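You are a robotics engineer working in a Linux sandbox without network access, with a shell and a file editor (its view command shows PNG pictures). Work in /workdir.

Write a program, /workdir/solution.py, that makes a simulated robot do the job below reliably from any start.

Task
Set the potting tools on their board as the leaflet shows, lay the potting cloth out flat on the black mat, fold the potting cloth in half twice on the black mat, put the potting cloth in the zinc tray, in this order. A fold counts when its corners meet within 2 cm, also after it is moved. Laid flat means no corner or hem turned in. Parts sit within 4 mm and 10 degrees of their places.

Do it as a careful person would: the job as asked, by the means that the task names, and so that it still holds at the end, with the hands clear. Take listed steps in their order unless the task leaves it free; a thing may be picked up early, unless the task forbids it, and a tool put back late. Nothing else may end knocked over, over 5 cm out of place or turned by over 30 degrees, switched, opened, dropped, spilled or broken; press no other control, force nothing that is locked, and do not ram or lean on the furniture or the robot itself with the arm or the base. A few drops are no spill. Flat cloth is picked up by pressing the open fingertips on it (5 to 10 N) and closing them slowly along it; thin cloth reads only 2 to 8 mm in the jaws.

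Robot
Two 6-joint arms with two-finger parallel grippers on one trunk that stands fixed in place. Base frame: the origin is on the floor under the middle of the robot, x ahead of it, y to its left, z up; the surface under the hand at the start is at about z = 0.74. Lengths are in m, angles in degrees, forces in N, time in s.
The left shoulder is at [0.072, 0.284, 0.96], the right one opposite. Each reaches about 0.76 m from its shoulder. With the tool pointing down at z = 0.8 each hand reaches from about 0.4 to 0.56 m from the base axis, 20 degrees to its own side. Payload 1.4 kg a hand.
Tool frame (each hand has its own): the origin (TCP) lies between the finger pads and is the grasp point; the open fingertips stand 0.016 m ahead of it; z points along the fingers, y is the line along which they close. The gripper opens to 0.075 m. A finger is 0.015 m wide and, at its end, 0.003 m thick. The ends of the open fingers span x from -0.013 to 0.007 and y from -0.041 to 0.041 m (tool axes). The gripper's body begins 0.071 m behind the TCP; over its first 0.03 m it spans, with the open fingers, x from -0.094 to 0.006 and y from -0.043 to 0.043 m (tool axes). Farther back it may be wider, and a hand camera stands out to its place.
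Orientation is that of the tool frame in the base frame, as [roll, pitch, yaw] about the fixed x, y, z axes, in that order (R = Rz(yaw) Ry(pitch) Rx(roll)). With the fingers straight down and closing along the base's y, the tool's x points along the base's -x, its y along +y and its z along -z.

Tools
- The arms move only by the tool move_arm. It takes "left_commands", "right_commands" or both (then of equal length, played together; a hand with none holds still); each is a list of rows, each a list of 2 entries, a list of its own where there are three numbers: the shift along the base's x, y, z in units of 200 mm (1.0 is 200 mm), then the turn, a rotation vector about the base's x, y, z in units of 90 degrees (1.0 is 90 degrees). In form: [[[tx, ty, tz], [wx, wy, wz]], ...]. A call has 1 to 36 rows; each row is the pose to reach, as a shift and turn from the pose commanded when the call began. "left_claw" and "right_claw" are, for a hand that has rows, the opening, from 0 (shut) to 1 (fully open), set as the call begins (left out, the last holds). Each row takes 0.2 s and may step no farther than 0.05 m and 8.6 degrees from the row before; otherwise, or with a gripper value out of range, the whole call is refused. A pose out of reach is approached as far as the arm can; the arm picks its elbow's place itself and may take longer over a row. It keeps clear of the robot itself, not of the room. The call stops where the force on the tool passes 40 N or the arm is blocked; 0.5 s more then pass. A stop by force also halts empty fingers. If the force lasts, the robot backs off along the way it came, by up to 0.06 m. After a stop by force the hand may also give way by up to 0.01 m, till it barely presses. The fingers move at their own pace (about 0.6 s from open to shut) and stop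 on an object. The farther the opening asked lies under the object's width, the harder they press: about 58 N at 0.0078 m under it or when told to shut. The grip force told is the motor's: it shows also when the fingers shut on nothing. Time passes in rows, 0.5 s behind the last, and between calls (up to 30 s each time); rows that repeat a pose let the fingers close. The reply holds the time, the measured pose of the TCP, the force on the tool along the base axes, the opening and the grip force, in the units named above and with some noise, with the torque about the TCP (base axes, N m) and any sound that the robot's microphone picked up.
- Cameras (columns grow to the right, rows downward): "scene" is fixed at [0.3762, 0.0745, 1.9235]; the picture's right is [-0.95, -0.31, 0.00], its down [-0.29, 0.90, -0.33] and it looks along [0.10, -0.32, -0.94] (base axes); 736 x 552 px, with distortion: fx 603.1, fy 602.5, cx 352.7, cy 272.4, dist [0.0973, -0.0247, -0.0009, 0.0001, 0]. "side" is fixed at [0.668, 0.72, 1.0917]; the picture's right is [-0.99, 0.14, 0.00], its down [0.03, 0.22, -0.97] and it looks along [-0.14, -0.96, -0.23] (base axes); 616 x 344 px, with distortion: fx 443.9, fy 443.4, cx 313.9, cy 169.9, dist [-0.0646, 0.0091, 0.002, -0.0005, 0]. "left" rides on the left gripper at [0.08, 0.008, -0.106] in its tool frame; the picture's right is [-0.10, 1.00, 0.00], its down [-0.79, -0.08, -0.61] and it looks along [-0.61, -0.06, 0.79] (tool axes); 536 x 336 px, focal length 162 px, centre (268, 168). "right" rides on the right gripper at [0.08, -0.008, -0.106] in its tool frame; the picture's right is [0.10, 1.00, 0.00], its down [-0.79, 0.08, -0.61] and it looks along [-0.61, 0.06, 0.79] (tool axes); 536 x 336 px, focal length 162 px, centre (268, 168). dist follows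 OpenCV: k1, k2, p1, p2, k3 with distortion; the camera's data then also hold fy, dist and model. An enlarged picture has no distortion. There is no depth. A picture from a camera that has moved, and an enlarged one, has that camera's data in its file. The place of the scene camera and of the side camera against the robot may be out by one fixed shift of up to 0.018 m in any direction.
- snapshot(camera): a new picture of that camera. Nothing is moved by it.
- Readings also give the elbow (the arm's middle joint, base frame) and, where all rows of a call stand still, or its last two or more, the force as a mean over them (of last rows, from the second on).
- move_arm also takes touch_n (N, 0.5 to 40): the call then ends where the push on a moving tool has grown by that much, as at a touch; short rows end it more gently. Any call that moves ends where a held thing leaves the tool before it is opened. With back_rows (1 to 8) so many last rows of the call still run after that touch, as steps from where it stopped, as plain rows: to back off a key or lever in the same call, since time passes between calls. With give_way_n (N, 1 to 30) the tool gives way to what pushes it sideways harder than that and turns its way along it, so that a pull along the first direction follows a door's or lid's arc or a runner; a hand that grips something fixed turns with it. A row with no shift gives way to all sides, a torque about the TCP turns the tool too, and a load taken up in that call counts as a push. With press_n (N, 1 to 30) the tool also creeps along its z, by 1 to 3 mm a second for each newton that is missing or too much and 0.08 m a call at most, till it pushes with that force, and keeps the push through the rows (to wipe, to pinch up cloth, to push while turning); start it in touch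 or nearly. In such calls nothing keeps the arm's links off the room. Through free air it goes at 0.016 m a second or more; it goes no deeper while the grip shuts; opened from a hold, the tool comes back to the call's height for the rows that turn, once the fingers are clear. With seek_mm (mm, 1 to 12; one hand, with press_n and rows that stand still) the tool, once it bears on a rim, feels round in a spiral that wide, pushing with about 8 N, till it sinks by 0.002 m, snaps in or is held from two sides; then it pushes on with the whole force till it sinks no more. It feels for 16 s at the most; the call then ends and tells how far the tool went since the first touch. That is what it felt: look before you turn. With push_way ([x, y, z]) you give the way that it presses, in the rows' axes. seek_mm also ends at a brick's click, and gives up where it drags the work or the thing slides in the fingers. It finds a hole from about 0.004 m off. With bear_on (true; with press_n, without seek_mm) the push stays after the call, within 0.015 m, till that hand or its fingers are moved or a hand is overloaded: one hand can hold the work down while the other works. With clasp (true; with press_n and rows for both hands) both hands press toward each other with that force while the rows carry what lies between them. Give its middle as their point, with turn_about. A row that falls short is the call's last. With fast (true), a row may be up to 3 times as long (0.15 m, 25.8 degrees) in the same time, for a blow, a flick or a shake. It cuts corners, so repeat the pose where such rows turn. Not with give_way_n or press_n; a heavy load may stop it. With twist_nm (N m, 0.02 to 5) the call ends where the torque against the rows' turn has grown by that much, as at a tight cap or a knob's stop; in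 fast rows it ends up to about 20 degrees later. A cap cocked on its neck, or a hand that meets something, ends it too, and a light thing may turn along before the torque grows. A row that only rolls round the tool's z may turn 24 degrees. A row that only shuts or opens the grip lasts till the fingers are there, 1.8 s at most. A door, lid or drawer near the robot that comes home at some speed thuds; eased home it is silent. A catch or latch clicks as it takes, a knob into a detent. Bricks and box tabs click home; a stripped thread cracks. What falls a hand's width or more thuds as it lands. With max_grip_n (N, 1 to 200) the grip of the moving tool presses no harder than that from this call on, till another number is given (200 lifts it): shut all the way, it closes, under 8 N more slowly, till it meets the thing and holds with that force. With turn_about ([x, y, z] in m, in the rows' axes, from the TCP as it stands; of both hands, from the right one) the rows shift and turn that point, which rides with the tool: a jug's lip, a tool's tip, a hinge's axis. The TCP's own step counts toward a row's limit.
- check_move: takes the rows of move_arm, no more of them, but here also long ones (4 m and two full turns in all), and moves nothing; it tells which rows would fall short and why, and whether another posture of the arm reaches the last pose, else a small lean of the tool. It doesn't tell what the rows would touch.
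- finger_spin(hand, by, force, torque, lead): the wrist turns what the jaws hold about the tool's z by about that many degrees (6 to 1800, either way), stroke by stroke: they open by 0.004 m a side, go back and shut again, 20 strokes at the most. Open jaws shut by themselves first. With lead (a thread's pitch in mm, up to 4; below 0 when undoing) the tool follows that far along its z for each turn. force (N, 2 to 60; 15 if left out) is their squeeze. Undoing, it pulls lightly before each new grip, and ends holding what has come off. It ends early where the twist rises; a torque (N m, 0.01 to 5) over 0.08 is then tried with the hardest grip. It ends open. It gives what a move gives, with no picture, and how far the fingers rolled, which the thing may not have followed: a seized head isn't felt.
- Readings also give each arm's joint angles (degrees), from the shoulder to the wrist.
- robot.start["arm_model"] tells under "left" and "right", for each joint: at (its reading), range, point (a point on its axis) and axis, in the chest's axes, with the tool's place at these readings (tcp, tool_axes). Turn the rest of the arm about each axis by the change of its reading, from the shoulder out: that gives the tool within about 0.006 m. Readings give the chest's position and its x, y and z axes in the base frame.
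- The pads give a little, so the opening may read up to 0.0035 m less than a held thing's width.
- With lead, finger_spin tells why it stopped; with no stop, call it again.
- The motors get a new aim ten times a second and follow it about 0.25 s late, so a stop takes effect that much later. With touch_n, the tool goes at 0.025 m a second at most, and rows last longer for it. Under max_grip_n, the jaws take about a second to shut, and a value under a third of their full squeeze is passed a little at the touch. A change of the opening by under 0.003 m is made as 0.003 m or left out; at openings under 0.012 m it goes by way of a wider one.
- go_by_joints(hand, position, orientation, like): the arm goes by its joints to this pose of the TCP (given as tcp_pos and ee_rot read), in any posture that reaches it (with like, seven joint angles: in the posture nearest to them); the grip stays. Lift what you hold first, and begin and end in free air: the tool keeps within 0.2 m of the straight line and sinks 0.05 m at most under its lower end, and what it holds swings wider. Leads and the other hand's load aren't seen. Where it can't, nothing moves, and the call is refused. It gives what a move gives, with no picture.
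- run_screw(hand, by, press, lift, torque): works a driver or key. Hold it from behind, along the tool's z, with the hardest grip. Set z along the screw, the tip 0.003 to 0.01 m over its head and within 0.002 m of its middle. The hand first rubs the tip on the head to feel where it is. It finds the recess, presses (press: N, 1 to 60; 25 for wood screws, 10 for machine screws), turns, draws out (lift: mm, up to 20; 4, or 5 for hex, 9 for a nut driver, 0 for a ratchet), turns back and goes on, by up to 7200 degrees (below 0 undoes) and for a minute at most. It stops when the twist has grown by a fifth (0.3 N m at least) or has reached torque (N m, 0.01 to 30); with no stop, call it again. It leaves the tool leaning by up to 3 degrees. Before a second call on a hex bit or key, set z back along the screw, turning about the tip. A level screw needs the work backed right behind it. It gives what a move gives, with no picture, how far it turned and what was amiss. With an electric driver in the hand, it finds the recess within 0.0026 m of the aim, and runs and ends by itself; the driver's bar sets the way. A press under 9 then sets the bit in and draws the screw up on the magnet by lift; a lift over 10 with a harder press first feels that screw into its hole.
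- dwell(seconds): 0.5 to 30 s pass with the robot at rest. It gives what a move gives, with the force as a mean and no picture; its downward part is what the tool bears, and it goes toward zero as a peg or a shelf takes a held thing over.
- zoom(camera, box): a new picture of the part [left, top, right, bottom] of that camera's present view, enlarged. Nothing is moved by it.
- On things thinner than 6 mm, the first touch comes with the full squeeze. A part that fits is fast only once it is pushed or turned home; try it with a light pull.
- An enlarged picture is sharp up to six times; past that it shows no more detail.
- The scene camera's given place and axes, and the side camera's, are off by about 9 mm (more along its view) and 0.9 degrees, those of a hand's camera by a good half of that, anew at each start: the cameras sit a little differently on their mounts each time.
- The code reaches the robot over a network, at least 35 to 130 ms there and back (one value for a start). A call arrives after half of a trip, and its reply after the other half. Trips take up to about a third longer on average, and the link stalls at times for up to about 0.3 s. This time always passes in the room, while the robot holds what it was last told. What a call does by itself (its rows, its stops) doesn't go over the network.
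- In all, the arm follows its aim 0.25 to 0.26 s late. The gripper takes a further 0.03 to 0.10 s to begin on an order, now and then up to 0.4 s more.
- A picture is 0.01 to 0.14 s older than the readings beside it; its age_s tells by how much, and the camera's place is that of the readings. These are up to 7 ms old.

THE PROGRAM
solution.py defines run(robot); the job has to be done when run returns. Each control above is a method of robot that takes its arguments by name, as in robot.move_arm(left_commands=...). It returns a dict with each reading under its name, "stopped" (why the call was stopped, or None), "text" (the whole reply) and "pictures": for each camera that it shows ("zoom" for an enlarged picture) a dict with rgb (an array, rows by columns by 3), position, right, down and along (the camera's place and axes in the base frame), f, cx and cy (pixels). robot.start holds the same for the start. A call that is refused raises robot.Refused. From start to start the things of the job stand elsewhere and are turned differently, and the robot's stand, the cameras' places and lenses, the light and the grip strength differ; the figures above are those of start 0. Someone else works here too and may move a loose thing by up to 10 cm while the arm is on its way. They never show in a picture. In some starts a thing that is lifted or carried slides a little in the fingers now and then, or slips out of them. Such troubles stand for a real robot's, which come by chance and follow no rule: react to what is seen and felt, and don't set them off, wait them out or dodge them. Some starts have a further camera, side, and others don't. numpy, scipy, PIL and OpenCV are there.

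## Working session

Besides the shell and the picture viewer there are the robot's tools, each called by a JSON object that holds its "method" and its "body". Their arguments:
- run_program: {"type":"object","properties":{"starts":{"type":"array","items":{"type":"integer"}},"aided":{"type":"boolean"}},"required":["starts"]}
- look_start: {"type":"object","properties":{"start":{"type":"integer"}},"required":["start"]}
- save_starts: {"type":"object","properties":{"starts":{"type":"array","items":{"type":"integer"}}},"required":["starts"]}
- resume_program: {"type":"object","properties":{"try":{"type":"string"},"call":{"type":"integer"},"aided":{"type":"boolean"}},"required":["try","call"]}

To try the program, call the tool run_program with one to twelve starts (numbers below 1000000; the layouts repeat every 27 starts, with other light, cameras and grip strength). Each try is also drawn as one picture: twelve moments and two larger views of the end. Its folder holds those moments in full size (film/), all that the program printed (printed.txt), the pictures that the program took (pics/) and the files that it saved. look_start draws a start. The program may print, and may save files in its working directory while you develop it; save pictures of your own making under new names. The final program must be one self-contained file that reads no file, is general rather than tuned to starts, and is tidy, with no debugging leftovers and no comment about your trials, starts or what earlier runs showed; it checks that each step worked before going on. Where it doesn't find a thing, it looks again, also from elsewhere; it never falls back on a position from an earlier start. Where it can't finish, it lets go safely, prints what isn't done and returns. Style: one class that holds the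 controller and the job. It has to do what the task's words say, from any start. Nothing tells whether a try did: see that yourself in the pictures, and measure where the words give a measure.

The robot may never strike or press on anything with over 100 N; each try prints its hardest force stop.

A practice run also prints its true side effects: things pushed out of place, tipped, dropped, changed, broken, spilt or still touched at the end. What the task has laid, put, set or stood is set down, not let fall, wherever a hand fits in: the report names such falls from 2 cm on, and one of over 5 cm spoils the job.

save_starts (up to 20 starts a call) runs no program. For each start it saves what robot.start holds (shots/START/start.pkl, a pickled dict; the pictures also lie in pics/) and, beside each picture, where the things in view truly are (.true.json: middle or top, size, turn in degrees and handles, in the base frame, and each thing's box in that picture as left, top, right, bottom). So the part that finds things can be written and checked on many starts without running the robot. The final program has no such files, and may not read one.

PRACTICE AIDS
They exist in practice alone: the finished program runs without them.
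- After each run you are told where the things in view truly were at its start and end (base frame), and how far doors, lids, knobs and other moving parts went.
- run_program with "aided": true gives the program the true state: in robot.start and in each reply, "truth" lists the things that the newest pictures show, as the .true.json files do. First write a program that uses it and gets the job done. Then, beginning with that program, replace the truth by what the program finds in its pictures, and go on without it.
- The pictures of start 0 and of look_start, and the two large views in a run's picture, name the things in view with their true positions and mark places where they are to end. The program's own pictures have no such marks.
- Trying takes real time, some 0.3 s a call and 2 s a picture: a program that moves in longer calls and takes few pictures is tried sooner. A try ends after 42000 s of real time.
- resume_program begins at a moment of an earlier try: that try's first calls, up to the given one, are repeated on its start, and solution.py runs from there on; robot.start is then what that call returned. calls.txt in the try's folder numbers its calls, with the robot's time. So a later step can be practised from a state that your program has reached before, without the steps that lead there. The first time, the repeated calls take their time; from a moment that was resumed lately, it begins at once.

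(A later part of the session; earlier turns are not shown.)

```bash
cd /workdir && cat > t116.py <<'EOF'
exec(open('t115.py').read().split("if __name__=='__main__':\n  for i in eval")[0])
i,seed,n=map(int,sys.argv[1:4]);j=jittered(i,seed);it=KIT[n]
for x in KIT[:n]: j.poses[x.name]=j.board@x.seat
ground(j);P=j.poses[it.name];seat=j.board@it.seat;print(P[:3,3],seat[:3,3])
for h in HANDS:
    a,A=j.best_tilts(h,it,P,it.grasps);b,B=j.best_tilts(h,it,seat,it.grasps,90)
    print(h,'take',np.nonzero(a<50)[0],a.min().round(1),'give',np.nonzero(b<50)[0],b.min().round(1))
_c=cheapest_route
def cheapest_route(costs,d):
    r=_c(costs,d);print('   ',round(r[1]),np.minimum(costs.min(1),99).round().astype(int).tolist(),np.round(d[r[0]][-8:]*100).astype(int).tolist());return r
S,g=j.relay_places(it);print('relay',len(S),np.unique(S[:,:2,3].round(2),axis=0).tolist()[::3])
print(j.plan_move(it) is not None)
EOF
python t116.py 6 1 2; python t116.py 6 1 7 | cut -c1-330 | head -30; python t116.py 6 1 8 | cut -c1-330| head -16
```

```text
[0.6874 0.0698 0.781 ] [0.2525 0.5801 0.7848]
left take [] 53.5 give [  0   1   2   3   4   5  13  14  21  22  29  30  37  38  44  45  46  51  52  53  60  69  70  77  78  85  86  93  94  99 100 101 102 104 105 106 112 113 114
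 120 176 177 184 185 186] 0.4
right take [] 156.8 give [] 165.7
relay 613 [[0.2, 0.22], [0.2, 0.31], [0.23, 0.19], [0.23, 0.28], [0.23, 0.37], [0.26, 0.22], [0.26, 0.34], [0.29, 0.19], [0.32, 0.13], [0.32, 0.22], [0.35, 0.16], [0.38, 0.16]]
False
[0.5657 0.1799 0.754 ] [0.0779 0.4981 0.7638]
left take [4 5] 0.4 give [ 9 10 11 12 13 14 15 16 17] 1.2
right take [] 159.7 give [] 163.8
relay 157 [[0.2, 0.22], [0.2, 0.31], [0.23, 0.19], [0.23, 0.28], [0.26, 0.16], [0.26, 0.25], [0.29, 0.13], [0.29, 0.22], [0.32, 0.16], [0.35, 0.1], [0.35, 0.19]]
    51 [0, 0, 0, 0, 0, 0, 0, 0, 0, 0, 0, 0, 0, 0, 0] [[4, 3], [4, 3], [4, 3], [4, 3], [4, 3], [4, 3], [4, 3], [0, 0]]
    51 [0, 0, 0, 0, 0, 0, 0, 0, 0, 0, 0, 0, 0, 0] [[4, 3], [4, 3], [4, 3], [4, 3], [4, 3], [4, 3], [4, 3], [0, 0]]
    51 [0, 0, 0, 0, 0, 0, 0, 0, 0, 0, 0, 0, 0, 0] [[4, 3], [4, 3], [4, 3], [4, 3], [4, 3], [4, 3], [4, 3], [0, 0]]
    52 [0, 0, 0, 0, 0, 0, 0, 0, 0, 0, 0, 0, 0, 0, 0, 0, 0, 0, 0, 0, 0, 0, 0, 0, 0, 0, 0, 0] [[11, 5], [11, 5], [7, 3], [7, 3], [4, 3], [4, 3], [4, 3], [0, 0]]
    51 [0, 0, 0, 0, 0, 0, 0, 0, 0, 0, 0, 0, 0, 0, 0, 0, 0] [[4, 3], [4, 3], [4, 3], [4, 3], [4, 3], [4, 3], [4, 3], [0, 0]]
    51 [0, 0, 0, 0, 0, 0, 0, 0, 0, 0, 0, 0, 0, 0, 0, 0] [[4, 3], [4, 3], [4, 3], [4, 3], [4, 3], [4, 3], [4, 3], [0, 0]]
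False
[0.4549 0.0626 0.754 ] [0.0522 0.4675 0.7638]
left take [3 4 5 6 7 8] 0.0 give [ 9 10 11 12] 1.5
right take [ 0  1  2  3  4  5  6  7  8  9 10 11 12 13 14 15 16] 0.4 give [] 161.9
relay 169 [[0.2, 0.22], [0.2, 0.31], [0.23, 0.19], [0.23, 0.28], [0.26, 0.16], [0.26, 0.25], [0.29, 0.13], [0.29, 0.22], [0.32, 0.16], [0.35, 0.1], [0.35, 0.19]]
    51 [0, 0, 0, 0, 0, 0, 0, 0, 0, 0, 0, 0, 0, 0] [[7, 3], [7, 3], [7, 3], [7, 3], [7, 3], [7, 3], [4, 0], [0, 0]]
    51 [0, 0, 0, 0, 0, 0, 0, 0, 0, 0, 0, 0, 0, 0, 0] [[7, 3], [7, 3], [7, 3], [7, 3], [7, 3], [7, 3], [4, 0], [0, 0]]
    52 [0, 0, 0, 0, 0, 0, 0, 0, 0, 0, 0, 0, 0, 0, 0, 0, 0, 0, 0, 0, 0, 0, 0, 0, 0, 0, 0] [[11, 5], [11, 3], [11, 3], [7, 3], [7, 3], [7, 3], [4, 0], [0, 0]]
    53 [0, 0, 0, 0, 0, 0, 0, 0, 0, 0, 0, 0, 0, 0, 0, 0, 0, 0, 0, 0, 0, 0, 0, 0, 0, 0, 0, 0] [[11, 5], [11, 3], [11, 3], [7, 3], [7, 3], [7, 3], [4, 0], [0, 0]]
    51 [0, 0, 0, 0, 0, 0, 0, 0, 0, 0, 0, 0, 0, 0] [[7, 3], [7, 3], [7, 3], [7, 3], [7, 3], [7, 3], [4, 0], [0, 0]]
    51 [0, 0, 0, 0, 0, 0, 0, 0, 0, 0, 0, 0, 0, 0, 0] [[4, 3], [4, 3], [7, 3], [7, 3], [7, 3], [7, 3], [4, 0], [0, 0]]
    52 [0, 0, 0, 0, 0, 0, 0, 0, 0, 0, 0, 0, 0, 0, 0, 0, 0, 0, 0, 0, 0, 0, 0] [[7, 5], [11, 5], [11, 5], [7, 3], [7, 3], [7, 3], [4, 0], [0, 0]]
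    52 [0, 0, 0, 0, 0, 0, 0, 0, 0, 0, 0, 0, 0, 0, 0, 0, 0, 0, 0, 0, 0, 0, 0] [[7, 3], [7, 3], [7, 3], [7, 3], [7, 3], [7, 3], [4, 0], [0, 0]]
    52 [0, 0, 0, 0, 0, 0, 0, 0, 0, 0, 0, 0, 0, 0, 0, 0, 0, 0, 0, 0, 0, 0, 0] [[7, 3], [11, 5], [11, 5], [7, 3], [7, 3], [7, 3], [4, 0], [0, 0]]
    52 [0, 0, 0, 0, 0, 0, 0, 0, 0, 0, 0, 0, 0, 0, 0, 0, 0, 0, 0, 0, 0, 0, 0, 0, 0] [[11, 5], [11, 3], [11, 3], [7, 3], [7, 3], [7, 3], [4, 0], [0, 0]]
    53 [0, 0, 0, 0, 0, 0, 0, 0, 0, 0, 0, 0, 0, 0, 0, 0, 0, 0, 0, 0, 0, 0, 0, 0, 0] [[11, 5], [11, 3], [11, 3], [7, 3], [7, 3], [7, 3], [4, 0], [0, 0]]
    52 [0, 0, 0, 0, 0, 0, 0, 0, 0, 0, 0, 0, 0, 0, 0, 0, 0, 0, 0, 0, 0] [[4, 3], [7, 3], [7, 3], [7, 3], [7, 3], [7, 3], [4, 0], [0, 0]]
```

```bash
cd /workdir && cat > /tmp/e2.py <<'EOF'
exec(open('ed.py').read())
sub('src/f_items.py','[-26, -14, 0, 12, 24, 33, 42, 52]','[-26, -14, 0, 12, 24, 33, 41, 47, 52]')
sub('src/f_items.py','''DETOURS = np.array(sorted(itertools.product(np.arange(-7, 6) * 0.035, np.arange(6) * 0.027), key=norm))''',
'''DETOURS = np.array(sorted([(0.0, -0.009), *itertools.product(np.arange(-7, 6) * 0.035, np.arange(6) * 0.027)], key=norm))''')
sub('src/f_items.py','''from none to none, by their''','''from none to none or a dip, by their''')
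sub('src/f_items.py','''    route = [0]
''','''    route = [totals[:2].argmin()]
''')
sub('src/f_items.py','float(totals[0])','float(totals[:2].min())')
sub('src/f_items.py','100 * (np.arange(len(detours)) > 0)','100 * (np.arange(len(detours)) > 1)')
sub('src/k_items.py','cheapest_route(costs + detours[:, 1], detours)','cheapest_route(costs + np.maximum(detours[:, 1], -30 * detours[:, 1]), detours)')
sub('src/k_items.py','chosen[[0, -1]] = 0','chosen[[0, -1]] = detours[route][[0, -1]]')
sub('src/m_room.py','np.arange(0.018, 0.16, 0.0075)','np.arange(0.0105, 0.16, 0.0075)')
EOF
python /tmp/e2.py; python t115.py "[6]" "range(5)" > tmp/a.txt & python t115.py "[6]" "range(5,10)" > tmp/b.txt; wait; cat tmp/a.txt tmp/b.txt
```

```text
6 0 [[18. 44.]]  intr 9 OK ai:L4 sq:L3 tw:L5 po:L3 wh:L4 pu:L3 bl:L3 ye:L6 re:r6 L3 11s
6 1 [[-0. 36.]]  intr 17 FAIL ai:L3 sq:L3 tw:L5 po:L3 wh:L4 pu:L3 bl:L4 ye:l7 L2 re:NONE re:NONE 11s
6 2 [[15. 45.]]  intr 8 FAIL ai:L3 sq:L3 tw:L5 po:L3 wh:L4 pu:L3 bl:L3 ye:l7 L2 re:NONE re:NONE 11s
6 3 [[13. 40.]]  intr 13 FAIL ai:r4 L1 sq:L3 tw:NONE po:L6 tw:NONE wh:L3 pu:L3 bl:l4 L1 ye:l7 L2 re:NONE re:NONE 15s
6 4 [[18. 45.]]  intr 8 OK ai:L3 sq:L3 tw:L5 po:L3 wh:L4 pu:L3 bl:L3 ye:l6 L3 re:l6 L3 11s
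6 5 [[ 8. 43.]]  intr 11 FAIL ai:L3 sq:L3 tw:L5 po:L3 wh:L4 pu:L3 bl:r5 L2 ye:l6 L3 re:NONE re:NONE 14s
6 6 [[ 4. 42.]]  intr 12 OK ai:L3 sq:L3 tw:L5 po:L3 wh:L4 pu:L3 bl:L3 ye:L6 re:l6 L2 9s
6 7 [[13. 44.]]  intr 9 FAIL ai:L3 sq:L3 tw:L5 po:L3 wh:L4 pu:L3 bl:L3 ye:l7 L2 re:NONE re:NONE 11s
6 8 [[ 3. 38.]]  intr 15 FAIL ai:L3 sq:L2 tw:L6 po:L3 wh:L4 pu:L3 bl:l4 L2 ye:l6 L3 re:NONE re:NONE 13s
6 9 [[ 8. 38.]]  intr 15 FAIL ai:L3 sq:L2 tw:L5 po:L3 wh:L4 pu:L3 bl:L3 ye:l7 L3 re:NONE re:NONE 12s
```

```bash
cd /workdir && cat >> t116.py <<'EOF'
h='left';b,B=j.best_tilts(h,it,seat,it.grasps,90)
for k in np.nonzero(b<50)[0]:
  g=it.grasps[k]
  for z in (0,.012,.016,.025):
    T=j.eased(h,(shifted(B[k],z*UP)@g)[None],it.sway if z>.014 else 0);o=[]
    for nm,balls in(('hand',hand_balls(it.width)),('load',balls_at(apply(inverse(g),it.bulk),.002))):
        C=placed(T,balls[:,:3])[0];d=distance_to(solid(pose(p=PLATFORM[0]),PLATFORM[1]),C)-balls[:,3];o.append('%s %.0f %s all %.0f'%(nm,d.min()*1e3,np.round(C[d.argmin()],3),least_distance(j.solids((it.name,)),C[None],balls[:,3])[0]*1e3))
    print(k,round(b[k],1),z,'lean %.0f'%np.degrees(np.arccos(-T[0,2,2])),o,np.round(j.angles_for(h,T)[1],2),np.degrees(j.angles_for(h,T)[0]).round())
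EOF
python t116.py 6 2 8 | cut -c1-230| (head -7; tail -16); python t116.py 6 1 8 | tail -12
```

```text
[0.4538 0.0532 0.754 ] [0.0554 0.475  0.7638]
left take [3 4 5 6 7 8] 0.0 give [ 9 10 11 12] 1.2
right take [ 0  1  2  3  4  5  6  7  8  9 10 11 12 13 14 15 16] 0.3 give [] 162.3
relay 201 [[0.2, 0.21], [0.2, 0.3], [0.23, 0.18], [0.23, 0.27], [0.23, 0.36], [0.26, 0.21], [0.26, 0.33], [0.29, 0.18], [0.32, 0.09], [0.32, 0.18], [0.35, 0.12], [0.38, 0.15]]
    53 [0, 0, 0, 0, 0, 0, 0, 0, 0, 0, 0, 0, 0, 0, 0, 0, 0, 0, 0, 0, 0, 0, 0, 0, 0, 0, 0, 0, 0, 0, 0, 0] [[11, 5], [7, 3], [7, 3], [7, 3], [4, 0], [0, 0], [0, 0], [0, 0]]
    51 [0, 0, 0, 0, 0, 0, 0, 0, 0, 0, 0, 0, 0, 0] [[7, 3], [7, 3], [7, 3], [7, 3], [4, 0], [0, 0], [0, 0], [0, 0]]
    52 [0, 0, 0, 0, 0, 0, 0, 0, 0, 0, 0, 0, 0, 0, 0, 0, 0, 0, 0, 0, 0, 0, 0, 0, 0, 0, 0, 0] [[11, 5], [11, 3], [11, 3], [7, 3], [4, 0], [0, 0], [0, 0], [0, 0]]
50.  27.  90.  41.]]
12 1.6 0.025 lean 0 ['hand 7 [0.037 0.448 0.874] all 7', 'load 6 [0.094 0.428 0.79 ] all 6'] [0.46] [[-99.   2. 149.  30.  90.  41.]]
10 1.5 0 lean 16 ['hand 12 [0.015 0.456 0.846] all -0', 'load 24 [0.076 0.436 0.773] all -8'] [0.61] [[-108.   20.  140.   33.   82.   31.]]
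10 1.5 0.012 lean 16 ['hand 12 [0.015 0.456 0.858] all 12', 'load 12 [0.076 0.436 0.785] all 4'] [0.62] [[-108.   18.  139.   36.   82.   31.]]
10 1.5 0.016 lean 16 ['hand 12 [0.015 0.456 0.862] all 12', 'load 9 [0.076 0.436 0.789] all 8'] [0.62] [[-108.   17.  139.   37.   82.   31.]]
10 1.5 0.025 lean 16 ['hand 13 [0.015 0.456 0.871] all 13', 'load 4 [0.076 0.436 0.798] all 4'] [0.63] [[-108.   15.  139.   40.   82.   31.]]
11 1.6 0 lean 8 ['hand 4 [0.024 0.448 0.848] all -1', 'load 24 [0.076 0.436 0.773] all -8'] [0.5] [[-105.   13.  146.   27.   85.   35.]]
11 1.6 0.012 lean 8 ['hand 4 [0.024 0.448 0.86 ] all 4', 'load 12 [0.076 0.436 0.785] all 4'] [0.51] [[-105.   10.  146.   31.   85.   35.]]
11 1.6 0.016 lean 8 ['hand 4 [0.024 0.448 0.864] all 4', 'load 9 [0.076 0.436 0.789] all 8'] [0.52] [[-105.    9.  145.   32.   85.   35.]]
11 1.6 0.025 lean 8 ['hand 7 [0.024 0.448 0.873] all 7', 'load 4 [0.076 0.436 0.798] all 4'] [0.53] [[-105.    7.  145.   35.   85.   35.]]
12 2.8 0 lean 7 ['hand 5 [0.041 0.449 0.854] all -1', 'load 22 [0.078 0.437 0.775] all -8'] [0.48] [[-96.  10. 147.  27.  95.  45.]]
12 2.8 0.012 lean 7 ['hand 6 [0.041 0.449 0.866] all 6', 'load 11 [0.078 0.437 0.787] all 4'] [0.5] [[-96.   7. 147.  31.  95.  45.]]
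12 2.8 0.016 lean 7 ['hand 7 [0.041 0.449 0.87 ] all 7', 'load 8 [0.078 0.437 0.791] all 8'] [0.5] [[-96.   7. 146.  32.  95.  45.]]
12 2.8 0.025 lean 7 ['hand 11 [0.041 0.449 0.879] all 11', 'load 3 [0.092 0.422 0.793] all 3'] [0.52] [[-96.   5. 145.  35.  95.  45.]]
```

```bash
cd /workdir; grep -l "   pull" runs/*/dev.txt; grep -h -A3 "   pull" runs/*/dev.txt | cut -c1-200 | head -20; ls -d runs/*_start{6,33,8,35,0,27,54}
```

```text
runs/044_start27/dev.txt
runs/078_start54/dev.txt
   pull left [-130.   80.    0.] cost 0.3 lean 46
   rim 0.0192 [-0.3 -3.4  3.6]
   haul left [-130.   80.    0.] miss 9.3 [  2.7  -0.    1.    5.3 -10.4  -0.3] [8.2, 4.9, -0.1]
   board share 0.98 [-113.6  102. ]
--
   pull left [-130.   80.    0.] cost 0.3 lean 44
   rim 0.0192 [-0.3 -3.5  3.9]
   haul left [-130.   80.    0.] miss 8.4 [ 2.3  0.2  0.1  4.9 -9.9  0.9] [5.6, 5.8, -2.0]
   board share 0.99 [-116.3  104.7]
runs/003_start0
runs/004_start0
runs/008_start6
runs/008_start8
runs/036_start0
runs/044_start27
runs/078_start54ls: cannot access 'runs/*_start33': No such file or directory
ls: cannot access 'runs/*_start35': No such file or directory
```

```bash
cd /workdir && python - <<'EOF'
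import glob,re,collections
import numpy as np
Q=collections.defaultdict(list);S=collections.defaultdict(list)
for f in sorted(glob.glob('runs/0[3-9]*/dev.txt')):
    it=None
    for l in open(f):
        if l.startswith('MOVE'): it=' '.join(l.split()[1:3])
        m=re.match(r'   look (\w+) ([\d.]+) ([\d.]+) \[.*?\] err \[(.*?)\]',l)
        if m and it:
            e=np.linalg.norm([float(x) for x in m[4].split()]);Q[it].append((float(m[2]),e,f[5:16]))
        m=re.match(r'   sits ([\d.]+)',l)
        if m and it: S[it].append(float(m[1]))
for k,v in Q.items():
    g=sorted(q for q,e,f in v if e<35);print(k,len(g),g[:7],'| false',[(q,int(e)) for q,e,f in v if e>=35],'| sits',sorted(S[k])[:5])
EOF
```

```text
air blower 79 [0.3, 0.3, 0.3, 0.3, 0.3, 0.3, 0.3] | false [] | sits [0.11, 0.56, 0.77, 0.79, 0.79]
squeeze bottle 85 [0.16, 0.28, 0.31, 0.32, 0.37, 0.54, 0.62] | false [] | sits [0.01, 0.62, 0.65, 0.67, 0.67]
twine spool 77 [0.1, 0.1, 0.1, 0.2, 0.4, 0.44, 0.51] | false [(0.0, 98), (0.0, 98)] | sits [0.45, 0.67, 0.68, 0.69, 0.69]
powder tub 72 [0.13, 0.3, 0.33, 0.34, 0.37, 0.6, 0.68] | false [(0.09, 82), (0.1, 83), (0.05, 48), (0.11, 44), (0.02, 98), (0.02, 98)] | sits [0.56, 0.61, 0.62, 0.65, 0.67]
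white fork 95 [0.46, 0.48, 0.49, 0.5, 0.51, 0.55, 0.55] | false [(0.51, 232), (0.55, 233), (0.41, 230), (0.53, 232), (0.54, 232), (0.51, 230), (0.41, 231), (0.39, 232), (0.43, 240), (0.5, 227), (0.22, 243), (0.18, 242), (0.21, 243), (0.22, 243), (0.17, 241), (0.2, 241), (0.19, 238), (0.24, 242), (0.24, 242), (0.18, 239), (0.16, 242), (0.22, 241), (0.18, 241), (0.22, 243), (0.16, 240), (0.19, 242), (0.22, 242), (0.2, 241), (0.43, 157), (0.53, 157)] | sits [0.46, 0.49, 0.51, 0.51, 0.54]
purple dibber 81 [0.62, 0.66, 0.69, 0.69, 0.7, 0.71, 0.71] | false [] | sits [0.79, 0.83, 0.84, 0.84, 0.84]
blue brush 112 [0.27, 0.32, 0.32, 0.32, 0.33, 0.33, 0.37] | false [] | sits [0.52, 0.64, 0.66, 0.68, 0.69]
yellow rake 198 [0.28, 0.54, 0.57, 0.58, 0.62, 0.62, 0.64] | false [(0.05, 65)] | sits [0.79, 0.82, 0.83, 0.83, 0.84]
red spade 76 [0.72, 0.76, 0.77, 0.77, 0.78, 0.78, 0.78] | false [] | sits [0.67, 0.79, 0.81, 0.82, 0.82]
```

```bash
cd /workdir && cat > /tmp/e3.py <<'EOF'
exec(open('ed.py').read())
K='src/k_items.py'
sub(K,'''        for reach in (0.005, 0.014):
            cam = self.zoom_on(hand, apply(P, item.bulk)[:, None] + box_corners([0, 0, 0], 3 * reach''','''        for reach, least in ((0.005, 0.34), (0.014, 0.24)):
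            cam = self.zoom_on(hand, apply(P, item.bulk)[:, None] + box_corners([0, 0, 0], 3 * reach''')
sub(K,'''== "pale" else 0.34)''','''== "pale" else least)''')
sub(K,'''pose(self.poses.get("squeeze bottle", self.tray)[:3, :3], self.tray[:3, 3]))''','''pose(self.first_seen.get("squeeze bottle", self.tray)[:3, :3], self.tray[:3, 3]))''')
sub(K,'''        self.poses[item.name] = best.pose
''','''        self.poses[item.name] = best.pose
        self.first_seen.setdefault(item.name, best.pose)
''')
sub('src/g_arms.py','''self.poses, self.rolls, self.handled, self.seated, self.decoys = {}, {}, set(), set(), []''','''self.poses, self.first_seen, self.rolls, self.handled, self.seated, self.decoys = {}, {}, {}, set(), set(), []''')
sub('src/g_arms.py','''        self.aim_lost = dict.fromkeys(HANDS, True)
''','''        self.aim_lost, self.parking = dict.fromkeys(HANDS, True), dict.fromkeys(HANDS, PARKED)
''')
between(K,'''            if P is None or self.access_cost(''','''        self.check_roll(hand, item, P, cam)
        self.handled''','''            if P is None:
                self.decoys.append((item.name, self.poses.pop(item.name)))
                break
            change, self.poses[item.name] = pose_change(self.poses[item.name], P), P
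            steady = norm(change[0]) < 0.012 and norm(change[1]) < 0.1
            if not steady and self.access_cost(hand, item, (P @ tilt)[None], move.grasp[None])[0] > 50:
                break
            T = P @ tilt @ move.grasp
            if steady or count == 2:
                self.check_roll(hand, item, P, cam)
                return T
        self.follow({hand: [self.hover_over(hand, T)]}, 0.03, still=0)
        return None

    def pick_item(self, item, move):
        """Grips an item; gives the tool's pose in the item's frame, or None."""
        hand, T = move.hand, self.approach_item(item, move)
        if T is None:
            return None
''')
sub(K,'''            return None
        self.check_roll(hand, item, P, cam)
''','''            return None
''')
sub(K,'''    def pick_item(self, item, move):
        """Looks at an item from close by and grips it; gives the tool's pose in the item's frame, or None."""''','''    def approach_item(self, item, move):
        """Looks at an item from close by; gives the tool pose that grips it, or None."""''')
sub(K,'''        for _ in range(3):
            self.follow({hand: [T @ STAND_OFF]}''','''        for count in range(3):
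            self.follow({hand: [T @ STAND_OFF]}''')
sub(K,'''            self.locate(item, areas)
''','''            if item.name not in self.poses or shown(cam, apply(self.poses[item.name], item.parts[0].points)) > 0.7:
                self.locate(item, areas)
''')
sub(K,'''(norm(shift) > 0.035 and not ours))
''','''(norm(shift) > 0.035 and not ours))
        self.choose_parking()
''')
sub('src/c_body.py','''STIFFNESS =''','''def shown(cam, points):
    """The share of these points that lie in a picture and are not covered there."""
    pixels = project(cam, points[None])
    return (in_view(cam, pixels) & (sample(cam.covered.astype(np.uint8), pixels) == 0)).mean()


STIFFNESS =''')
sub('src/c_body.py','''ROW_UNITS,''','''PARKINGS = PARKED + np.radians([[-back, lean, -lean, 0, 0, 0] for back, lean in ((0, 0), (20, 0), (42, 0), (42, 30))])
ROW_UNITS,''')
H='src/h_plan.py'
sub(H,'''self.way_to(h, PARKED) for''','''self.way_to(h, self.parking[h]) for''')
sub(H,'''self.motor_angles(hand) - PARKED).max() < 0.1
''','''self.motor_angles(hand) - self.parking[hand]).max() < 0.1

    def choose_parking(self):
        """Lets each arm park as far back as it takes to leave board and tray in the scene camera's sight."""
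        eye = self.scene_pose[:3, 3]
        rays = np.vstack([apply(T, box_grid((0, 0), half, 0.025)) for T, half in ((self.board, BOARD_HALF), (self.tray, TRAY_HALF))]) - eye
        for hand in HANDS:
            centres, radii = arm_balls(hand, PARKINGS)
            passing = np.linalg.norm(np.cross(centres[..., None, :] - eye, rays), axis=-1) / np.linalg.norm(rays, axis=1)
            self.parking[hand] = PARKINGS[((passing < radii[:, None] + 0.01).any(1).sum(1) + 3 * np.arange(len(PARKINGS))).argmin()]
''')
M='src/m_room.py'
sub(M,'''        if out_of_reach(board) > 0.045:''','''        beside = MAT_HALF[1] + BOARD_HALF[0] - (inverse(self.table_frame()) @ self.homes["board"])[1, 3] < STRAY
        if out_of_reach(board) > 0.045:''')
sub(M,'''            if not far or self.intrusion(shifted(board, by), BOARD_HALF) > 0.008 or planner == self.plan_pull:
                options.append((unfit(shifted(board, by)) + 4 * length + 0.3 * far, far, by, planner))''','''            if not far or self.intrusion(shifted(board, by), BOARD_HALF) > 0.008 or (beside and out_of_reach(board) > 0.02):
                options.append((unfit(shifted(board, by)) + 4 * length + 3 * np.abs(by @ board[:3, :2]).min() + 0.3 * far, far, by, planner))''')
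sub('exp/plib.py','''j.heap=[];j.spreads=''','''j.parking=getattr(j,'parking',dict.fromkeys(HANDS,PARKED));j.first_seen={};j.heap=[];j.spreads=''')
EOF
python /tmp/e3.py; sed -n '/def approach_item/,/def lower_item/p' src/k_items.py; python t115.py "[6]" "range(5)" > tmp/a.txt & python t115.py "[6]" "range(5,10)" > tmp/b.txt; wait; cat tmp/a.txt tmp/b.txt
```

```text
    def approach_item(self, item, move):
        """Looks at an item from close by; gives the tool pose that grips it, or None."""
        hand, tilt = move.hand, inverse(self.poses[item.name]) @ move.start
        T = move.start @ move.grasp
        self.travel(hand, self.hover_over(hand, T), item.opening, still=0)
        for count in range(3):
            self.follow({hand: [T @ STAND_OFF]}, 0.03, still=3)
            P, cam = self.look_at_item(hand, item, self.poses[item.name])
            if P is None:
                self.decoys.append((item.name, self.poses.pop(item.name)))
                break
            change, self.poses[item.name] = pose_change(self.poses[item.name], P), P
            steady = norm(change[0]) < 0.012 and norm(change[1]) < 0.1
            if not steady and self.access_cost(hand, item, (P @ tilt)[None], move.grasp[None])[0] > 50:
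                break
            T = P @ tilt @ move.grasp
            if steady or count == 2:
                self.check_roll(hand, item, P, cam)
                return T
        self.follow({hand: [self.hover_over(hand, T)]}, 0.03, still=0)
        return None

    def pick_item(self, item, move):
        """Grips an item; gives the tool's pose in the item's frame, or None."""
        hand, T = move.hand, self.approach_item(item, move)
        if T is None:
            return None
        self.handled.add(item.name)
        near = T @ pose(p=-(0.035 if item.upright else 0.02) * UP)
        stopped = self.follow({hand: [near]}, 0.02)
        self.settle(hand, near, 0.0015, 2)
        goal = None if stopped else T if item.upright else self.feel_floor(hand, item, T)
        if goal is not None and not self.follow({hand: [goal]}, 0.01):
            self.settle(hand, goal, 0.002 if item.upright else 0.0012, 2)
            reached = self.where(hand)
            self.work_jaws([hand], 0, 2, max_grip_n=item.force)
            log('   grip', hand, self.gap(hand), np.round(pose_change(goal, reached) @ T[:3, :3] * [[1e3], [57.3]], 1).tolist())  # DEV
            if self.holds(hand, item):
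                return move.grasp @ pose(p=(inverse(goal) @ reached)[:3, 3] * [1, 0, 1])
        self.lose_item(hand, item, T)
        return None

    def lower_item(self, hand, item, T):
6 0 [[22. 83.]]  intr -29 OK ai:L4 sq:L3 tw:L5 po:L2 wh:L4 pu:L4 bl:L4 ye:l6 L2 re:l5 L2 12s
6 1 [[-4. 76.]]  intr -23 OK ai:L3 sq:L2 tw:L6 po:L3 wh:L4 pu:L4 bl:l5 L2 ye:l6 L2 re:l6 L2 13s
6 2 [[26. 79.]]  intr -26 OK ai:L4 sq:L3 tw:L5 po:L3 wh:L4 pu:L4 bl:L4 ye:l6 L2 re:l5 L2 11s
6 3 [[ 10. 110.]]  intr -57 FAIL ai:r4 L1 sq:L3 tw:NONE po:L6 tw:NONE wh:l5 L3 pu:l5 L2 bl:l4 L2 ye:l6 L2 re:l4 L2 17s
6 4 [[ -0. 109.]]  intr -56 OK ai:L3 sq:L3 tw:L5 po:L3 wh:L5 pu:l6 L2 bl:r5 L2 ye:l6 L2 re:l5 L2 16s
6 5 [[15. 83.]]  intr -30 OK ai:L3 sq:L3 tw:L6 po:L3 wh:L4 pu:L5 bl:r5 L2 ye:l6 L2 re:l5 L2 14s
6 6 [[ 3. 65.]]  intr -12 OK ai:L3 sq:L3 tw:L5 po:L3 wh:L4 pu:L4 bl:L3 ye:l6 L2 re:l5 L2 10s
6 7 [[22. 71.]]  intr -18 OK ai:L4 sq:L3 tw:L5 po:L2 wh:L4 pu:L4 bl:L3 ye:l6 L2 re:l5 L2 11s
6 8 [[ 6. 78.]] [[ 8. 22.]]  intr -47 OK ai:L3 sq:L3 tw:L5 po:L3 wh:L5 pu:l5 L2 bl:l4 L2 ye:l5 L2 re:l4 L2 14s
6 9 [[14. 66.]]  intr -12 OK ai:L3 sq:L2 tw:L5 po:L2 wh:L4 pu:L4 bl:L3 ye:l6 L2 re:l5 L2 10s
```

```bash
cd /workdir && cat > /tmp/e4.py <<'EOF'
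exec(open('ed.py').read())
M='src/m_room.py'
sub(M,'''        beside = MAT_HALF[1] + BOARD_HALF[0] - (inverse(self.table_frame()) @ self.homes["board"])[1, 3] < STRAY
''','')
sub(M,'''        ways = [(heading(self.table_frame()[:, 1])''','''        def undoable(T):
            """Once off the mat, the board comes back only as far as the mat's edge."""
            home, away = (apply(inverse(self.table_frame()), P[:3, 3]) for P in (self.homes["board"], T))
            rest = MAT_HALF[1] + BOARD_HALF[0] - home[1]
            return self.intrusion(T, BOARD_HALF) > 0.008 or (cramped > 0.02 and (rest < 0 or math.hypot(rest, away[0] - home[0]) < STRAY + 0.003))

        cramped = out_of_reach(board)
        ways = [(heading(self.table_frame()[:, 1])''')
sub(M,'if out_of_reach(board) > 0.045:','if cramped > 0.045:')
sub(M,'''self.intrusion(shifted(board, by), BOARD_HALF) > 0.008 or (beside and out_of_reach(board) > 0.02):''','undoable(shifted(board, by)):')
EOF
python /tmp/e4.py; grep -n "look \w* 0.0[0-9]\|look \w* 0.1[01] " runs/0[3-9]*/dev.txt | cut -c1-150 | head -20; (python t115.py "range(0,27,2)" "[1]" > tmp/a.txt & python t115.py "range(1,27,2)" "[2]" > tmp/b.txt; wait; cat tmp/a.txt tmp/b.txt)
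```

```text
runs/033_start14/dev.txt:96:   look left 0.09 0.07 [-0.7  1.1  0. ] err [-26 -78   0] -5 tilt 0
runs/033_start14/dev.txt:97:   look left 0.10 0.11 [ 1.3 -0.9  0. ] err [-24 -80   0] -5 tilt 0
runs/033_start7/dev.txt:98:   look left 0.05 0.04 [ 1.3  2.  -0. ] err [-23 -43  -1] 2 tilt 0
runs/033_start7/dev.txt:99:   look left 0.11 0.12 [ 6.   4.6 -0. ] err [-18 -41  -1] 2 tilt 0
runs/035_start1/dev.txt:89:   look right 0.10 0.11 [-0.7  2.9  0.4] err [-18  29   1] -2 tilt 0
runs/044_start27/dev.txt:56:   look right 0.10 0.08 [-1.3  1.4 -0.3] err [-7 28  0] -0 tilt 0
runs/045_start10/dev.txt:66:   look right 0.02 0.00 [0. 0. 0.] err [98  8  0] 4 tilt 0
runs/045_start10/dev.txt:67:   look right 0.02 0.00 [0. 0. 0.] err [98  8  0] 4 tilt 0
runs/078_start54/dev.txt:77:   look right 0.10 0.08 [ 1.1  1.2 -0. ] err [30 13  0] -1 tilt 0
runs/078_start57/dev.txt:120:   look right 0.05 0.04 [-1.8  0.1 -0.2] err [ 21 -62  -1] 1 tilt 0
runs/085_start66/dev.txt:70:   look left 0.00 0.00 [0. 0. 0.] err [ -2 -98   0] 1 tilt 0
runs/085_start66/dev.txt:71:   look left 0.00 0.00 [0. 0. 0.] err [ -2 -98   0] 1 tilt 0
0 1 pull  intr 20 OK ai:r4 L2 sq:r3 L1 tw:r5 L3 po:r4 L2 wh:r6 L4 pu:r4 L2 bl:r6 L2 ye:R2 re:R3 9s
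2 1 [[5. 9.]]  intr 18 OK ai:r2 L0 sq:r3 L1 tw:r3 L1 po:r3 L1 wh:r5 L2 pu:r4 L2 bl:r5 L2 ye:r4 L2 re:r5 L2 17s
4 1 [[-2. 33.]]  intr 26 OK ai:r3 L1 sq:r3 L1 tw:r4 L1 po:r3 L1 wh:r4 L2 pu:r4 L2 bl:L3 ye:r5 L1 re:r3 L1 15s
6 1 [[-4. 76.]]  intr -23 OK ai:L3 sq:L2 tw:L6 po:L3 wh:L4 pu:L4 bl:l5 L2 ye:l6 L2 re:l6 L2 12s
8 1 [[50. 38.]] [[-27.  52.]]  intr 29 OK ai:NONE sq:r7 L0 ai:r8 L1 tw:L3 po:l5 L1 wh:r7 L4 pu:L3 bl:r6 L3 ye:L3 re:r6 L3 18s
10 1 [[-16.  84.]]  intr 20 OK ai:L4 sq:L3 tw:r7 L1 po:r5 L2 wh:L3 pu:L3 bl:L2 ye:L4 re:L2 6s
12 1 [[-37.  54.]] [[17. 15.]]  intr 19 OK ai:r2 L0 sq:r2 L0 tw:r2 L0 po:r2 L0 wh:r5 L2 pu:r4 L2 bl:L3 ye:r4 L2 re:r5 L3 19s
14 1 [[ 12. 100.]]  intr 22 OK ai:r3 L0 sq:r3 L0 tw:r3 L0 po:r3 L1 wh:r4 L2 pu:r4 L1 bl:r3 L1 ye:r5 L1 re:r3 L1 12s
16 1 [[71. 69.]]  intr 27 OK ai:r2 L0 sq:r2 L0 tw:r3 L0 po:r2 L0 wh:r5 L2 pu:r4 L1 bl:r4 L1 ye:r4 L1 re:r4 L1 12s
18 1  intr -18 OK ai:r2 L0 sq:r2 L0 tw:r3 L1 po:r3 L1 wh:r4 L2 pu:r4 L2 bl:r4 L2 ye:r4 L2 re:r4 L2 14s
20 1  intr 15 OK ai:r3 L0 sq:r3 L1 tw:r3 L0 po:r3 L0 wh:r6 L2 pu:r6 L2 bl:r5 L1 ye:r6 L1 re:r5 L1 14s
22 1 [[ 32. 109.]]  intr 25 OK ai:r8 L2 sq:r4 L1 tw:L4 po:r4 L1 wh:r5 L3 pu:r4 L2 bl:r6 L2 ye:r4 L2 re:r4 L2 13s
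24 1 [[1. 3.]] [[3. 8.]]  intr 16 OK ai:r3 L1 sq:r3 L1 tw:r3 L1 po:r4 L2 wh:r4 L2 pu:r4 L1 bl:r4 L1 ye:r4 L1 re:r3 L1 14s
26 1 [[24. 64.]]  intr 28 OK ai:r4 L0 sq:r3 L0 tw:r3 L1 po:r4 L1 wh:r6 L4 pu:r5 L3 bl:r6 L3 ye:r6 L4 re:r8 L6 14s
1 2 [[-48.  81.]]  intr 13 OK ai:r4 L1 sq:r4 L1 tw:r3 L1 po:r4 L1 wh:r6 L3 pu:r5 L2 bl:r5 L2 ye:r5 L2 re:r4 L2 24s
3 2 [[12. 40.]]  intr 14 OK ai:L1 sq:L1 tw:r3 L1 po:r3 L1 wh:r6 L3 pu:r5 L2 bl:L5 ye:r6 L2 re:r5 L2 16s
5 2 [[16. 38.]]  intr 12 OK ai:r4 L1 sq:r3 L1 tw:r4 L1 po:r4 L2 wh:r6 L3 pu:r5 L2 bl:r5 L2 ye:r6 L2 re:r5 L2 14s
7 2 [[17. 62.]]  intr 12 OK ai:r4 L1 sq:r2 L0 tw:r3 L1 po:r3 L1 wh:r5 L3 pu:r5 L3 bl:r5 L3 ye:r7 L5 re:r11 L9 14s
9 2 [[ -7. 100.]]  intr 34 OK ai:r5 L1 sq:r3 L1 tw:r3 L1 po:r4 L2 wh:r6 L4 pu:r6 L4 bl:r7 L4 ye:r8 L6 re:r9 L7 20s
11 2  intr 15 OK ai:r3 L1 sq:r3 L0 tw:r3 L1 po:r3 L1 wh:r6 L4 pu:r5 L3 bl:r6 L3 ye:r5 L3 re:r5 L3 17s
13 2  intr -15 OK ai:r4 L1 sq:r3 L1 tw:r3 L1 po:r4 L2 wh:r5 L3 pu:r4 L2 bl:r4 L2 ye:r4 L2 re:r4 L2 14s
15 2 [[ 4. 78.]]  intr 18 OK ai:r7 L2 sq:r4 L1 tw:L3 po:r3 L1 wh:r5 L3 pu:r4 L2 bl:r4 L2 ye:r4 L2 re:r4 L2 13s
17 2 [[ 7. 18.]]  intr 10 OK ai:r5 L1 sq:r4 L1 tw:r3 L1 po:r3 L1 wh:r7 L2 pu:r4 L2 bl:r10 L1 ye:r4 L1 re:r6 L1 14s
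19 2 [[-75. 114.]]  intr 20 OK ai:NONE sq:r4 L1 ai:r6 L1 tw:r3 L1 po:r4 L1 wh:r5 L2 pu:r4 L2 bl:r6 L2 ye:r4 L2 re:r4 L2 14s
21 2  intr 14 OK ai:r5 L1 sq:L2 tw:L2 po:L3 wh:r6 L4 pu:r6 L4 bl:r7 L4 ye:L6 re:r8 L6 12s
23 2 [[-10.  63.]]  intr 13 OK ai:r6 L1 sq:r4 L1 tw:r4 L2 po:r4 L1 wh:r5 L2 pu:r4 L2 bl:r4 L2 ye:r4 L2 re:r4 L2 13s
25 2  intr -39 OK ai:r7 L2 sq:r5 L3 tw:r3 L1 po:r4 L2 wh:r5 L3 pu:r4 L2 bl:r8 L2 ye:r4 L2 re:r5 L2 16s
```

```bash
cd /workdir && sed -i 's/np.arange(0.0105, 0.16, 0.0075)/np.arange(0.018, 0.16, 0.0075)/' src/m_room.py; for s in 66 79 63; do echo == $s; grep "^SMOOTH\|^ROUND\|iron\|OVERT\|   lay \|stroke" runs/085_start$s/dev.txt | sed 's/ z \[.*\] t/ t/; s/\[\[.*//; s/_smooth//; s/SMOOTH/S/' | awk '/stroke/{printf " -> %s %s %s", $2,$3,$4$5; next}{printf "\n%s",$0}' | cut -c1-210 | head -32; echo; done
```

```text
== 66

ROUND 000_round share 0.18 {'right': '0.0', 'left': '0.0'} open 0.18 tshort [324, 270, 234, 167] t 910 n 625
   lay way 179 cost 0.06 9.0 drag 0.07 len 0.36 [array([0.234, 0.186]), array([ 0.232, -0.072])]
ROUND 001_round share 0.35 {'left': '1.0', 'right': '1.0'} open 0.38 tshort [174, 104, 209, 277] t 974 n 663
   lay way -1 cost 0.22 10.2 drag 0.07 len 0.39 [array([0.666, 0.124]), array([ 0.664, -0.078])]
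S 002 share 0.756 flaw 139 astray 173 [2, 2, 20, 26] [0, 6, 8, 8] [36, 139, -1, 14] [92, 46] open 0.76 tshort [150, 95, 34, 17] t 1042
ROUND 003_round share 0.76 {'left': '1.0', 'right': '1.0'} open 0.76 tshort [150, 95, 34, 17] t 1042 n 700
   lay way 179 cost 0.03 8.3 drag 0.07 len 0.34 [array([0.241, 0.207]), array([ 0.239, -0.073])]
ROUND 004_round share 0.78 {'left': '1.0', 'right': '1.0'} open 0.80 tshort [58, 33, 91, 38] t 1104 n 736
   lay way -1 cost 0.04 6.6 drag 0.07 len 0.33 [array([0.617, 0.224]), array([ 0.614, -0.077])]
ROUND 005_round share 0.70 {'left': '1.0', 'right': '1.0'} open 0.70 tshort [47, 35, 247, 36] t 1171 n 774
   lay way 179 cost 0.02 8.3 drag 0.07 len 0.33 [array([0.248, 0.219]), array([ 0.245, -0.085])]
S 006 share 0.722 flaw 127 astray 137 [4, 3, 3, 0] [1, 0, 18, 4] [127, 2, 85, -4] [82, 56] open 0.74 tshort [83, 6, 187, 23] t 1252 -> left [135. -6.0.]
S 007 share 0.919 flaw 39 astray 36 [3, 4, 3, 3] [0, 0, 0, 23] [39, 0, 3, 25] [37, 11] open 0.92 tshort [7, 2, 78, 21] t 1276 -> right [-58. -3.0.]
S 008 share 0.919 flaw 39 astray 35 [2, 4, 3, 4] [0, 0, 0, 23] [39, 0, 3, 24] [37, 11] open 0.92 tshort [7, 2, 78, 21] t 1300 -> right [58. -3.0.]
S 009 share 0.923 flaw 39 astray 57 [3, 2, 3, 4] [0, 0, 0, 25] [39, -2, 3, 24] [37, 9] open 0.92 tshort [8, 1, 78, 21] t 1326 -> right [-57. -9.0.]
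S 010 share 0.913 flaw 39 astray 49 [4, 3, 3, 4] [1, 0, 0, 19] [39, 8, 8, 18] [33, 19] open 0.90 tshort [13, 8, 78, 16] t 1349 -> left [31. 75.0.]
S 011 share 0.924 flaw 40 astray 60 [3, 2, 3, 4] [1, 0, 0, 22] [40, -1, 2, 22] [27, 18] open 0.92 tshort [8, 3, 78, 21] t 1372 -> right [-68. -14.0.]
S 012 share 0.915 flaw 37 astray 28 [3, 3, 3, 3] [2, 0, 0, 23] [37, 2, 8, 17] [23, 23] open 0.91 tshort [12, 6, 76, 18] t 1393 -> right [ 46.-14.
S 013 share 0.932 flaw 34 astray 51 [3, 2, 3, 3] [1, 0, 0, 27] [34, -2, 0, 16] [27, 8] open 0.94 tshort [6, 1, 74, 13] t 1417 -> left [-25. 56.0.]
S 014 share 0.933 flaw 46 astray 30 [2, 3, 3, 3] [2, 0, 0, 20] [46, -2, 0, 8] [33, 5] open 0.93 tshort [4, 1, 84, 9] t 1438 -> right [-36. -20.0.]
S 015 share 0.925 flaw 37 astray 48 [2, 3, 3, 2] [1, 0, 0, 26] [37, 0, 6, 13] [25, 15] open 0.92 tshort [10, 3, 77, 12] t 1459 -> left [61. 52.0.]
S 016 share 0.930 flaw 36 astray 48 [2, 3, 3, 3] [1, 0, 0, 27] [36, -3, -1, 20] [23, 15] open 0.92 tshort [4, 1, 76, 18] t 1481 -> right [ 53.-38.
S 017 share 0.935 flaw 39 astray 73 [3, 3, 3, 3] [1, 0, 0, 25] [39, -1, 0, 11] [28, 8] open 0.93 tshort [3, 1, 75, 11] t 1507 -> right [-81. -13.0.]
S 018 share 0.911 flaw 41 astray 57 [2, 1, 3, 2] [2, 0, 0, 27] [41, 2, 8, 18] [23, 27] open 0.91 tshort [12, 3, 77, 18] t 1529 -> left [-28. 45.0.]
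S 019 share 0.932 flaw 44 astray 42 [3, 2, 2, 2] [1, 0, 0, 23] [44, -1, 0, 11] [31, 9] open 0.93 tshort [4, 2, 81, 11] t 1550
ROUND 020_round share 0.93 {'left': '1.0', 'right': '1.0'} open 0.93 tshort [4, 2, 81, 11] t 1550 n 999
   lay way -1 cost 0.00 7.6 drag 0.07 len 0.32 [array([0.615, 0.255]), array([ 0.612, -0.068])]
S 021 share 0.884 flaw 47 astray 77 [3, 1, 2, 3] [0, 13, 4, 0] [35, 17, 47, 2] [31, 40] open 0.87 tshort [48, 18, 35, 5] t 1616 -> left [-67. 2.0.]
S 022 share 1.004 flaw 8 astray 31 [3, 3, 3, 3] [1, 0, 1, 0] [0, 7, 8, -1] [2, 8] open 1.00 tshort [12, 12, 3, 2] t 1637 -> right [-31. -18.0.]
S 023 share 1.004 flaw 8 astray 12 [3, 3, 2, 2] [0, 0, 1, 0] [1, 3, 8, 0] [-1, 9] open 1.00 tshort [11, 7, 3, 3] t 1658 -> left [-13. 20.0.]
S 024 share 1.013 flaw 3 astray 20 [3, 3, 2, 3] [1, 0, 1, 0] [1, 1, 0, -1] [0, 1] open 1.00 tshort [3, 6, 3, 3] t 1680 -> right [128. 20.0.] -> left [-107. -73.0.] -> left [0. 0.0.] -> left [0. 0.0.] -> right [

== 79

ROUND 000_round share 0.19 {'right': '0.9', 'left': '0.0'} open 0.19 tshort [332, 256, 225, 137] t 1157 n 783
   lay way 150 cost 0.21 17.1 drag 0.07 len 0.39 [array([0.293, 0.426]), array([0.209, 0.285])]
ROUND 001_round share 0.41 {'right': '1.0', 'left': '1.0'} open 0.42 tshort [300, 88, 172, 167] t 1226 n 819
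   lay way -40 cost 0.32 11.2 drag 0.035 len 0.39 [array([0.662, 0.166]), array([0.533, 0.014])]
S 002 share 0.824 flaw 83 astray 257 [83, 13, 3, 3] [52, 10, 11, 63] [24, 42, 9, 26] [29, 42] open 0.83 tshort [13, 40, 172, 64] t 1295 -> left [-48. 77.0.]
S 003 share 0.895 flaw 57 astray 237 [57, 3, 1, 4] [27, 0, 0, 46] [49, 11, 0, 14] [24, 29] open 0.90 tshort [3, 8, 157, 46] t 1314 -> left [ -2.113.
S 004 share 0.889 flaw 59 astray 147 [59, 3, 2, 3] [27, 0, 9, 48] [33, 14, 23, -1] [25, 24] open 0.89 tshort [24, 12, 143, 39] t 1337 -> left [57. 22.0.]
S 005 share 0.902 flaw 46 astray 187 [46, 2, 2, 3] [12, 19, 0, 37] [25, 25, 0, 17] [23, 25] open 0.91 tshort [0, 23, 104, 46] t 1359 -> left [-68. -26.0.]
S 006 share 0.929 flaw 62 astray 116 [62, 2, 2, 3] [30, 0, 0, 46] [13, 19, 5, 9] [8, 25] open 0.93 tshort [7, 17, 105, 54] t 1380 -> left [ 2.-44.
S 007 share 0.946 flaw 58 astray 114 [58, 2, 3, 3] [25, 4, 0, 42] [20, 4, -2, 13] [15, 10] open 0.95 tshort [1, 2, 106, 52] t 1404 -> left [-66. 47.0.]
S 008 share 0.962 flaw 53 astray 72 [53, 3, 1, 3] [20, 0, 0, 40] [17, 4, 0, 5] [16, 3] open 0.96 tshort [0, 5, 105, 36] t 1420 -> left [28. 1.0.]
S 009 share 0.957 flaw 52 astray 69 [52, 3, 2, 3] [17, 1, 1, 40] [16, 6, 0, 6] [9, 11] open 0.96 tshort [1, 5, 101, 32] t 1438
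   iron left 0 0.0
S 010 share 0.963 flaw 43 astray 25 [43, 3, 3, 2] [10, 2, 1, 31] [14, 4, 1, 3] [6, 10] open 0.96 tshort [2, 7, 92, 26] t 1459 -> left [60. 6.0.]
S 011 share 0.981 flaw 27 astray 69 [27, 2, 3, 3] [1, 0, 2, 24] [9, 3, -3, 7] [2, 9] open 0.98 tshort [0, 3, 52, 16] t 1480
   iron left 0 0.0
S 012 share 0.985 flaw 21 astray 71 [20, 3, 3, 2] [1, 1, 1, 21] [10, 4, -3, 3] [1, 9] open 0.99 tshort [1, 4, 35, 6] t 1500
ROUND 013_round share 0.98 {'left': '1.0', 'right': '1.0'} open 0.99 tshort [1, 4, 35, 6] t 1500 n 984
   OVERTURN
   lay way -0 cost 0.01 6.4 drag 0.035 len 0.32 [array([0.58 , 0.399]), array([0.578, 0.052])]
ROUND 014_round share 0.79 {'left': '1.0', 'right': '1.0'} open 0.79 tshort [133, 0, 166, 9] t 1564 n 1019
   lay way 180 cost 0.01 8.3 drag 0.07 len 0.32 [array([0.219, 0.423]), array([0.216, 0.092])]
S 015 share 0.855 flaw 59 astray 81 [0, 2, 3, 2] [1, 0, 3, 1] [59, 1, 58, 3] [38, 45] open 0.88 tshort [48, 7, 55, 2] t 1624 -> left [110. -0.0.]
S 016 share 1.007 flaw 6 astray 21 [3, 2, 4, 2] [1, 0, 3, 1] [2, -1, 1, 6] [1, 5] open 1.00 tshort [5, 10, 5, 1] t 1645 -> left [-29. -13.0.]
S 017 share 1.011 flaw 6 astray 10 [3, 2, 3, 3] [0, 0, 2, 0] [-1, 1, 6, -3] [-2, 5] open 1.00 tshort [10, 2, 2, 2] t 1665 -> left [129. 18.0.] -> left [-110. -69.0.] -> left [-28. -42.0.] -> left [0. 0.0.] -> l

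== 63

ROUND 000_round share 0.19 {'right': '0.9', 'left': '0.4'} open 0.19 tshort [332, 269, 218, 148] t 1255 n 981
   lay way -180 cost 0.14 13.4 drag 0.07 len 0.37 [array([0.277, 0.208]), array([ 0.279, -0.028])]
ROUND 001_round share 0.18 {'right': '0.5', 'left': '0.4'} open 0.22 tshort [229, 159, 353, 247] t 1358 n 1047
   lay way -180 cost 0.06 11.4 drag 0.07 len 0.34 [array([0.281, 0.261]), array([ 0.282, -0.021])]
ROUND 002_round share 0.36 {'left': '1.0', 'right': '1.0'} open 0.40 tshort [240, 184, 108, 93] t 1423 n 1086
   lay way -10 cost 0.33 9.2 drag 0.035 len 0.39 [array([0.67 , 0.141]), array([ 0.639, -0.044])]
ROUND 003_round share 0.70 {'left': '1.0', 'right': '1.0'} open 0.70 tshort [59, 123, 85, 61] t 1489 n 1121
   lay way -180 cost 0.24 15.1 drag 0.035 len 0.39 [array([0.287, 0.166]), array([ 0.288, -0.026])]
ROUND 004_round share 0.60 {'right': '1.0', 'left': '0.7'} open 0.60 tshort [108, 65, 115, 71] t 1571 n 1171
   lay way -180 cost 0.17 6.9 drag 0.07 len 0.29 [array([0.295, 0.322]), array([ 0.297, -0.101])]
ROUND 005_round share 0.59 {'left': '1.0', 'right': '1.0'} open 0.63 tshort [151, 49, 36, 16] t 1635 n 1207
   lay way 0 cost 0.10 6.7 drag 0.07 len 0.33 [array([0.654, 0.283]), array([ 0.656, -0.039])]
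S 006 share 0.786 flaw 85 astray 122 [2, 3, 4, 2] [3, 19, 1, 0] [85, 20, 66, 0] [56, 61] open 0.78 tshort [69, 1, 74, 29] t 1704 -> left [-134. -12.0.]
S 007 share 0.986 flaw 11 astray 42 [1, 4, 4, 2] [2, 0, 4, 0] [11, 8, 5, 1] [7, 10] open 0.99 tshort [9, 3, 10, 12] t 1726 -> left [34. 21.0.]
S 008 share 0.992 flaw 20 astray 15 [2, 4, 4, 3] [2, 0, 3, 0] [20, 1, -1, 1] [1, 13] open 0.99 tshort [3, 5, 19, 4] t 1749 -> right [19. -4.0.]
S 009 share 0.996 flaw 6 astray 22 [2, 4, 3, 3] [1, 5, 3, 0] [2, 6, 1, 1] [4, 3] open 0.99 tshort [4, 5, 3, 10] t 1773 -> right [128. 20.0.] -> left [41. 28.0.] -> left [-66. -61.0.] -> left [0. 0.0.] -> left [
```

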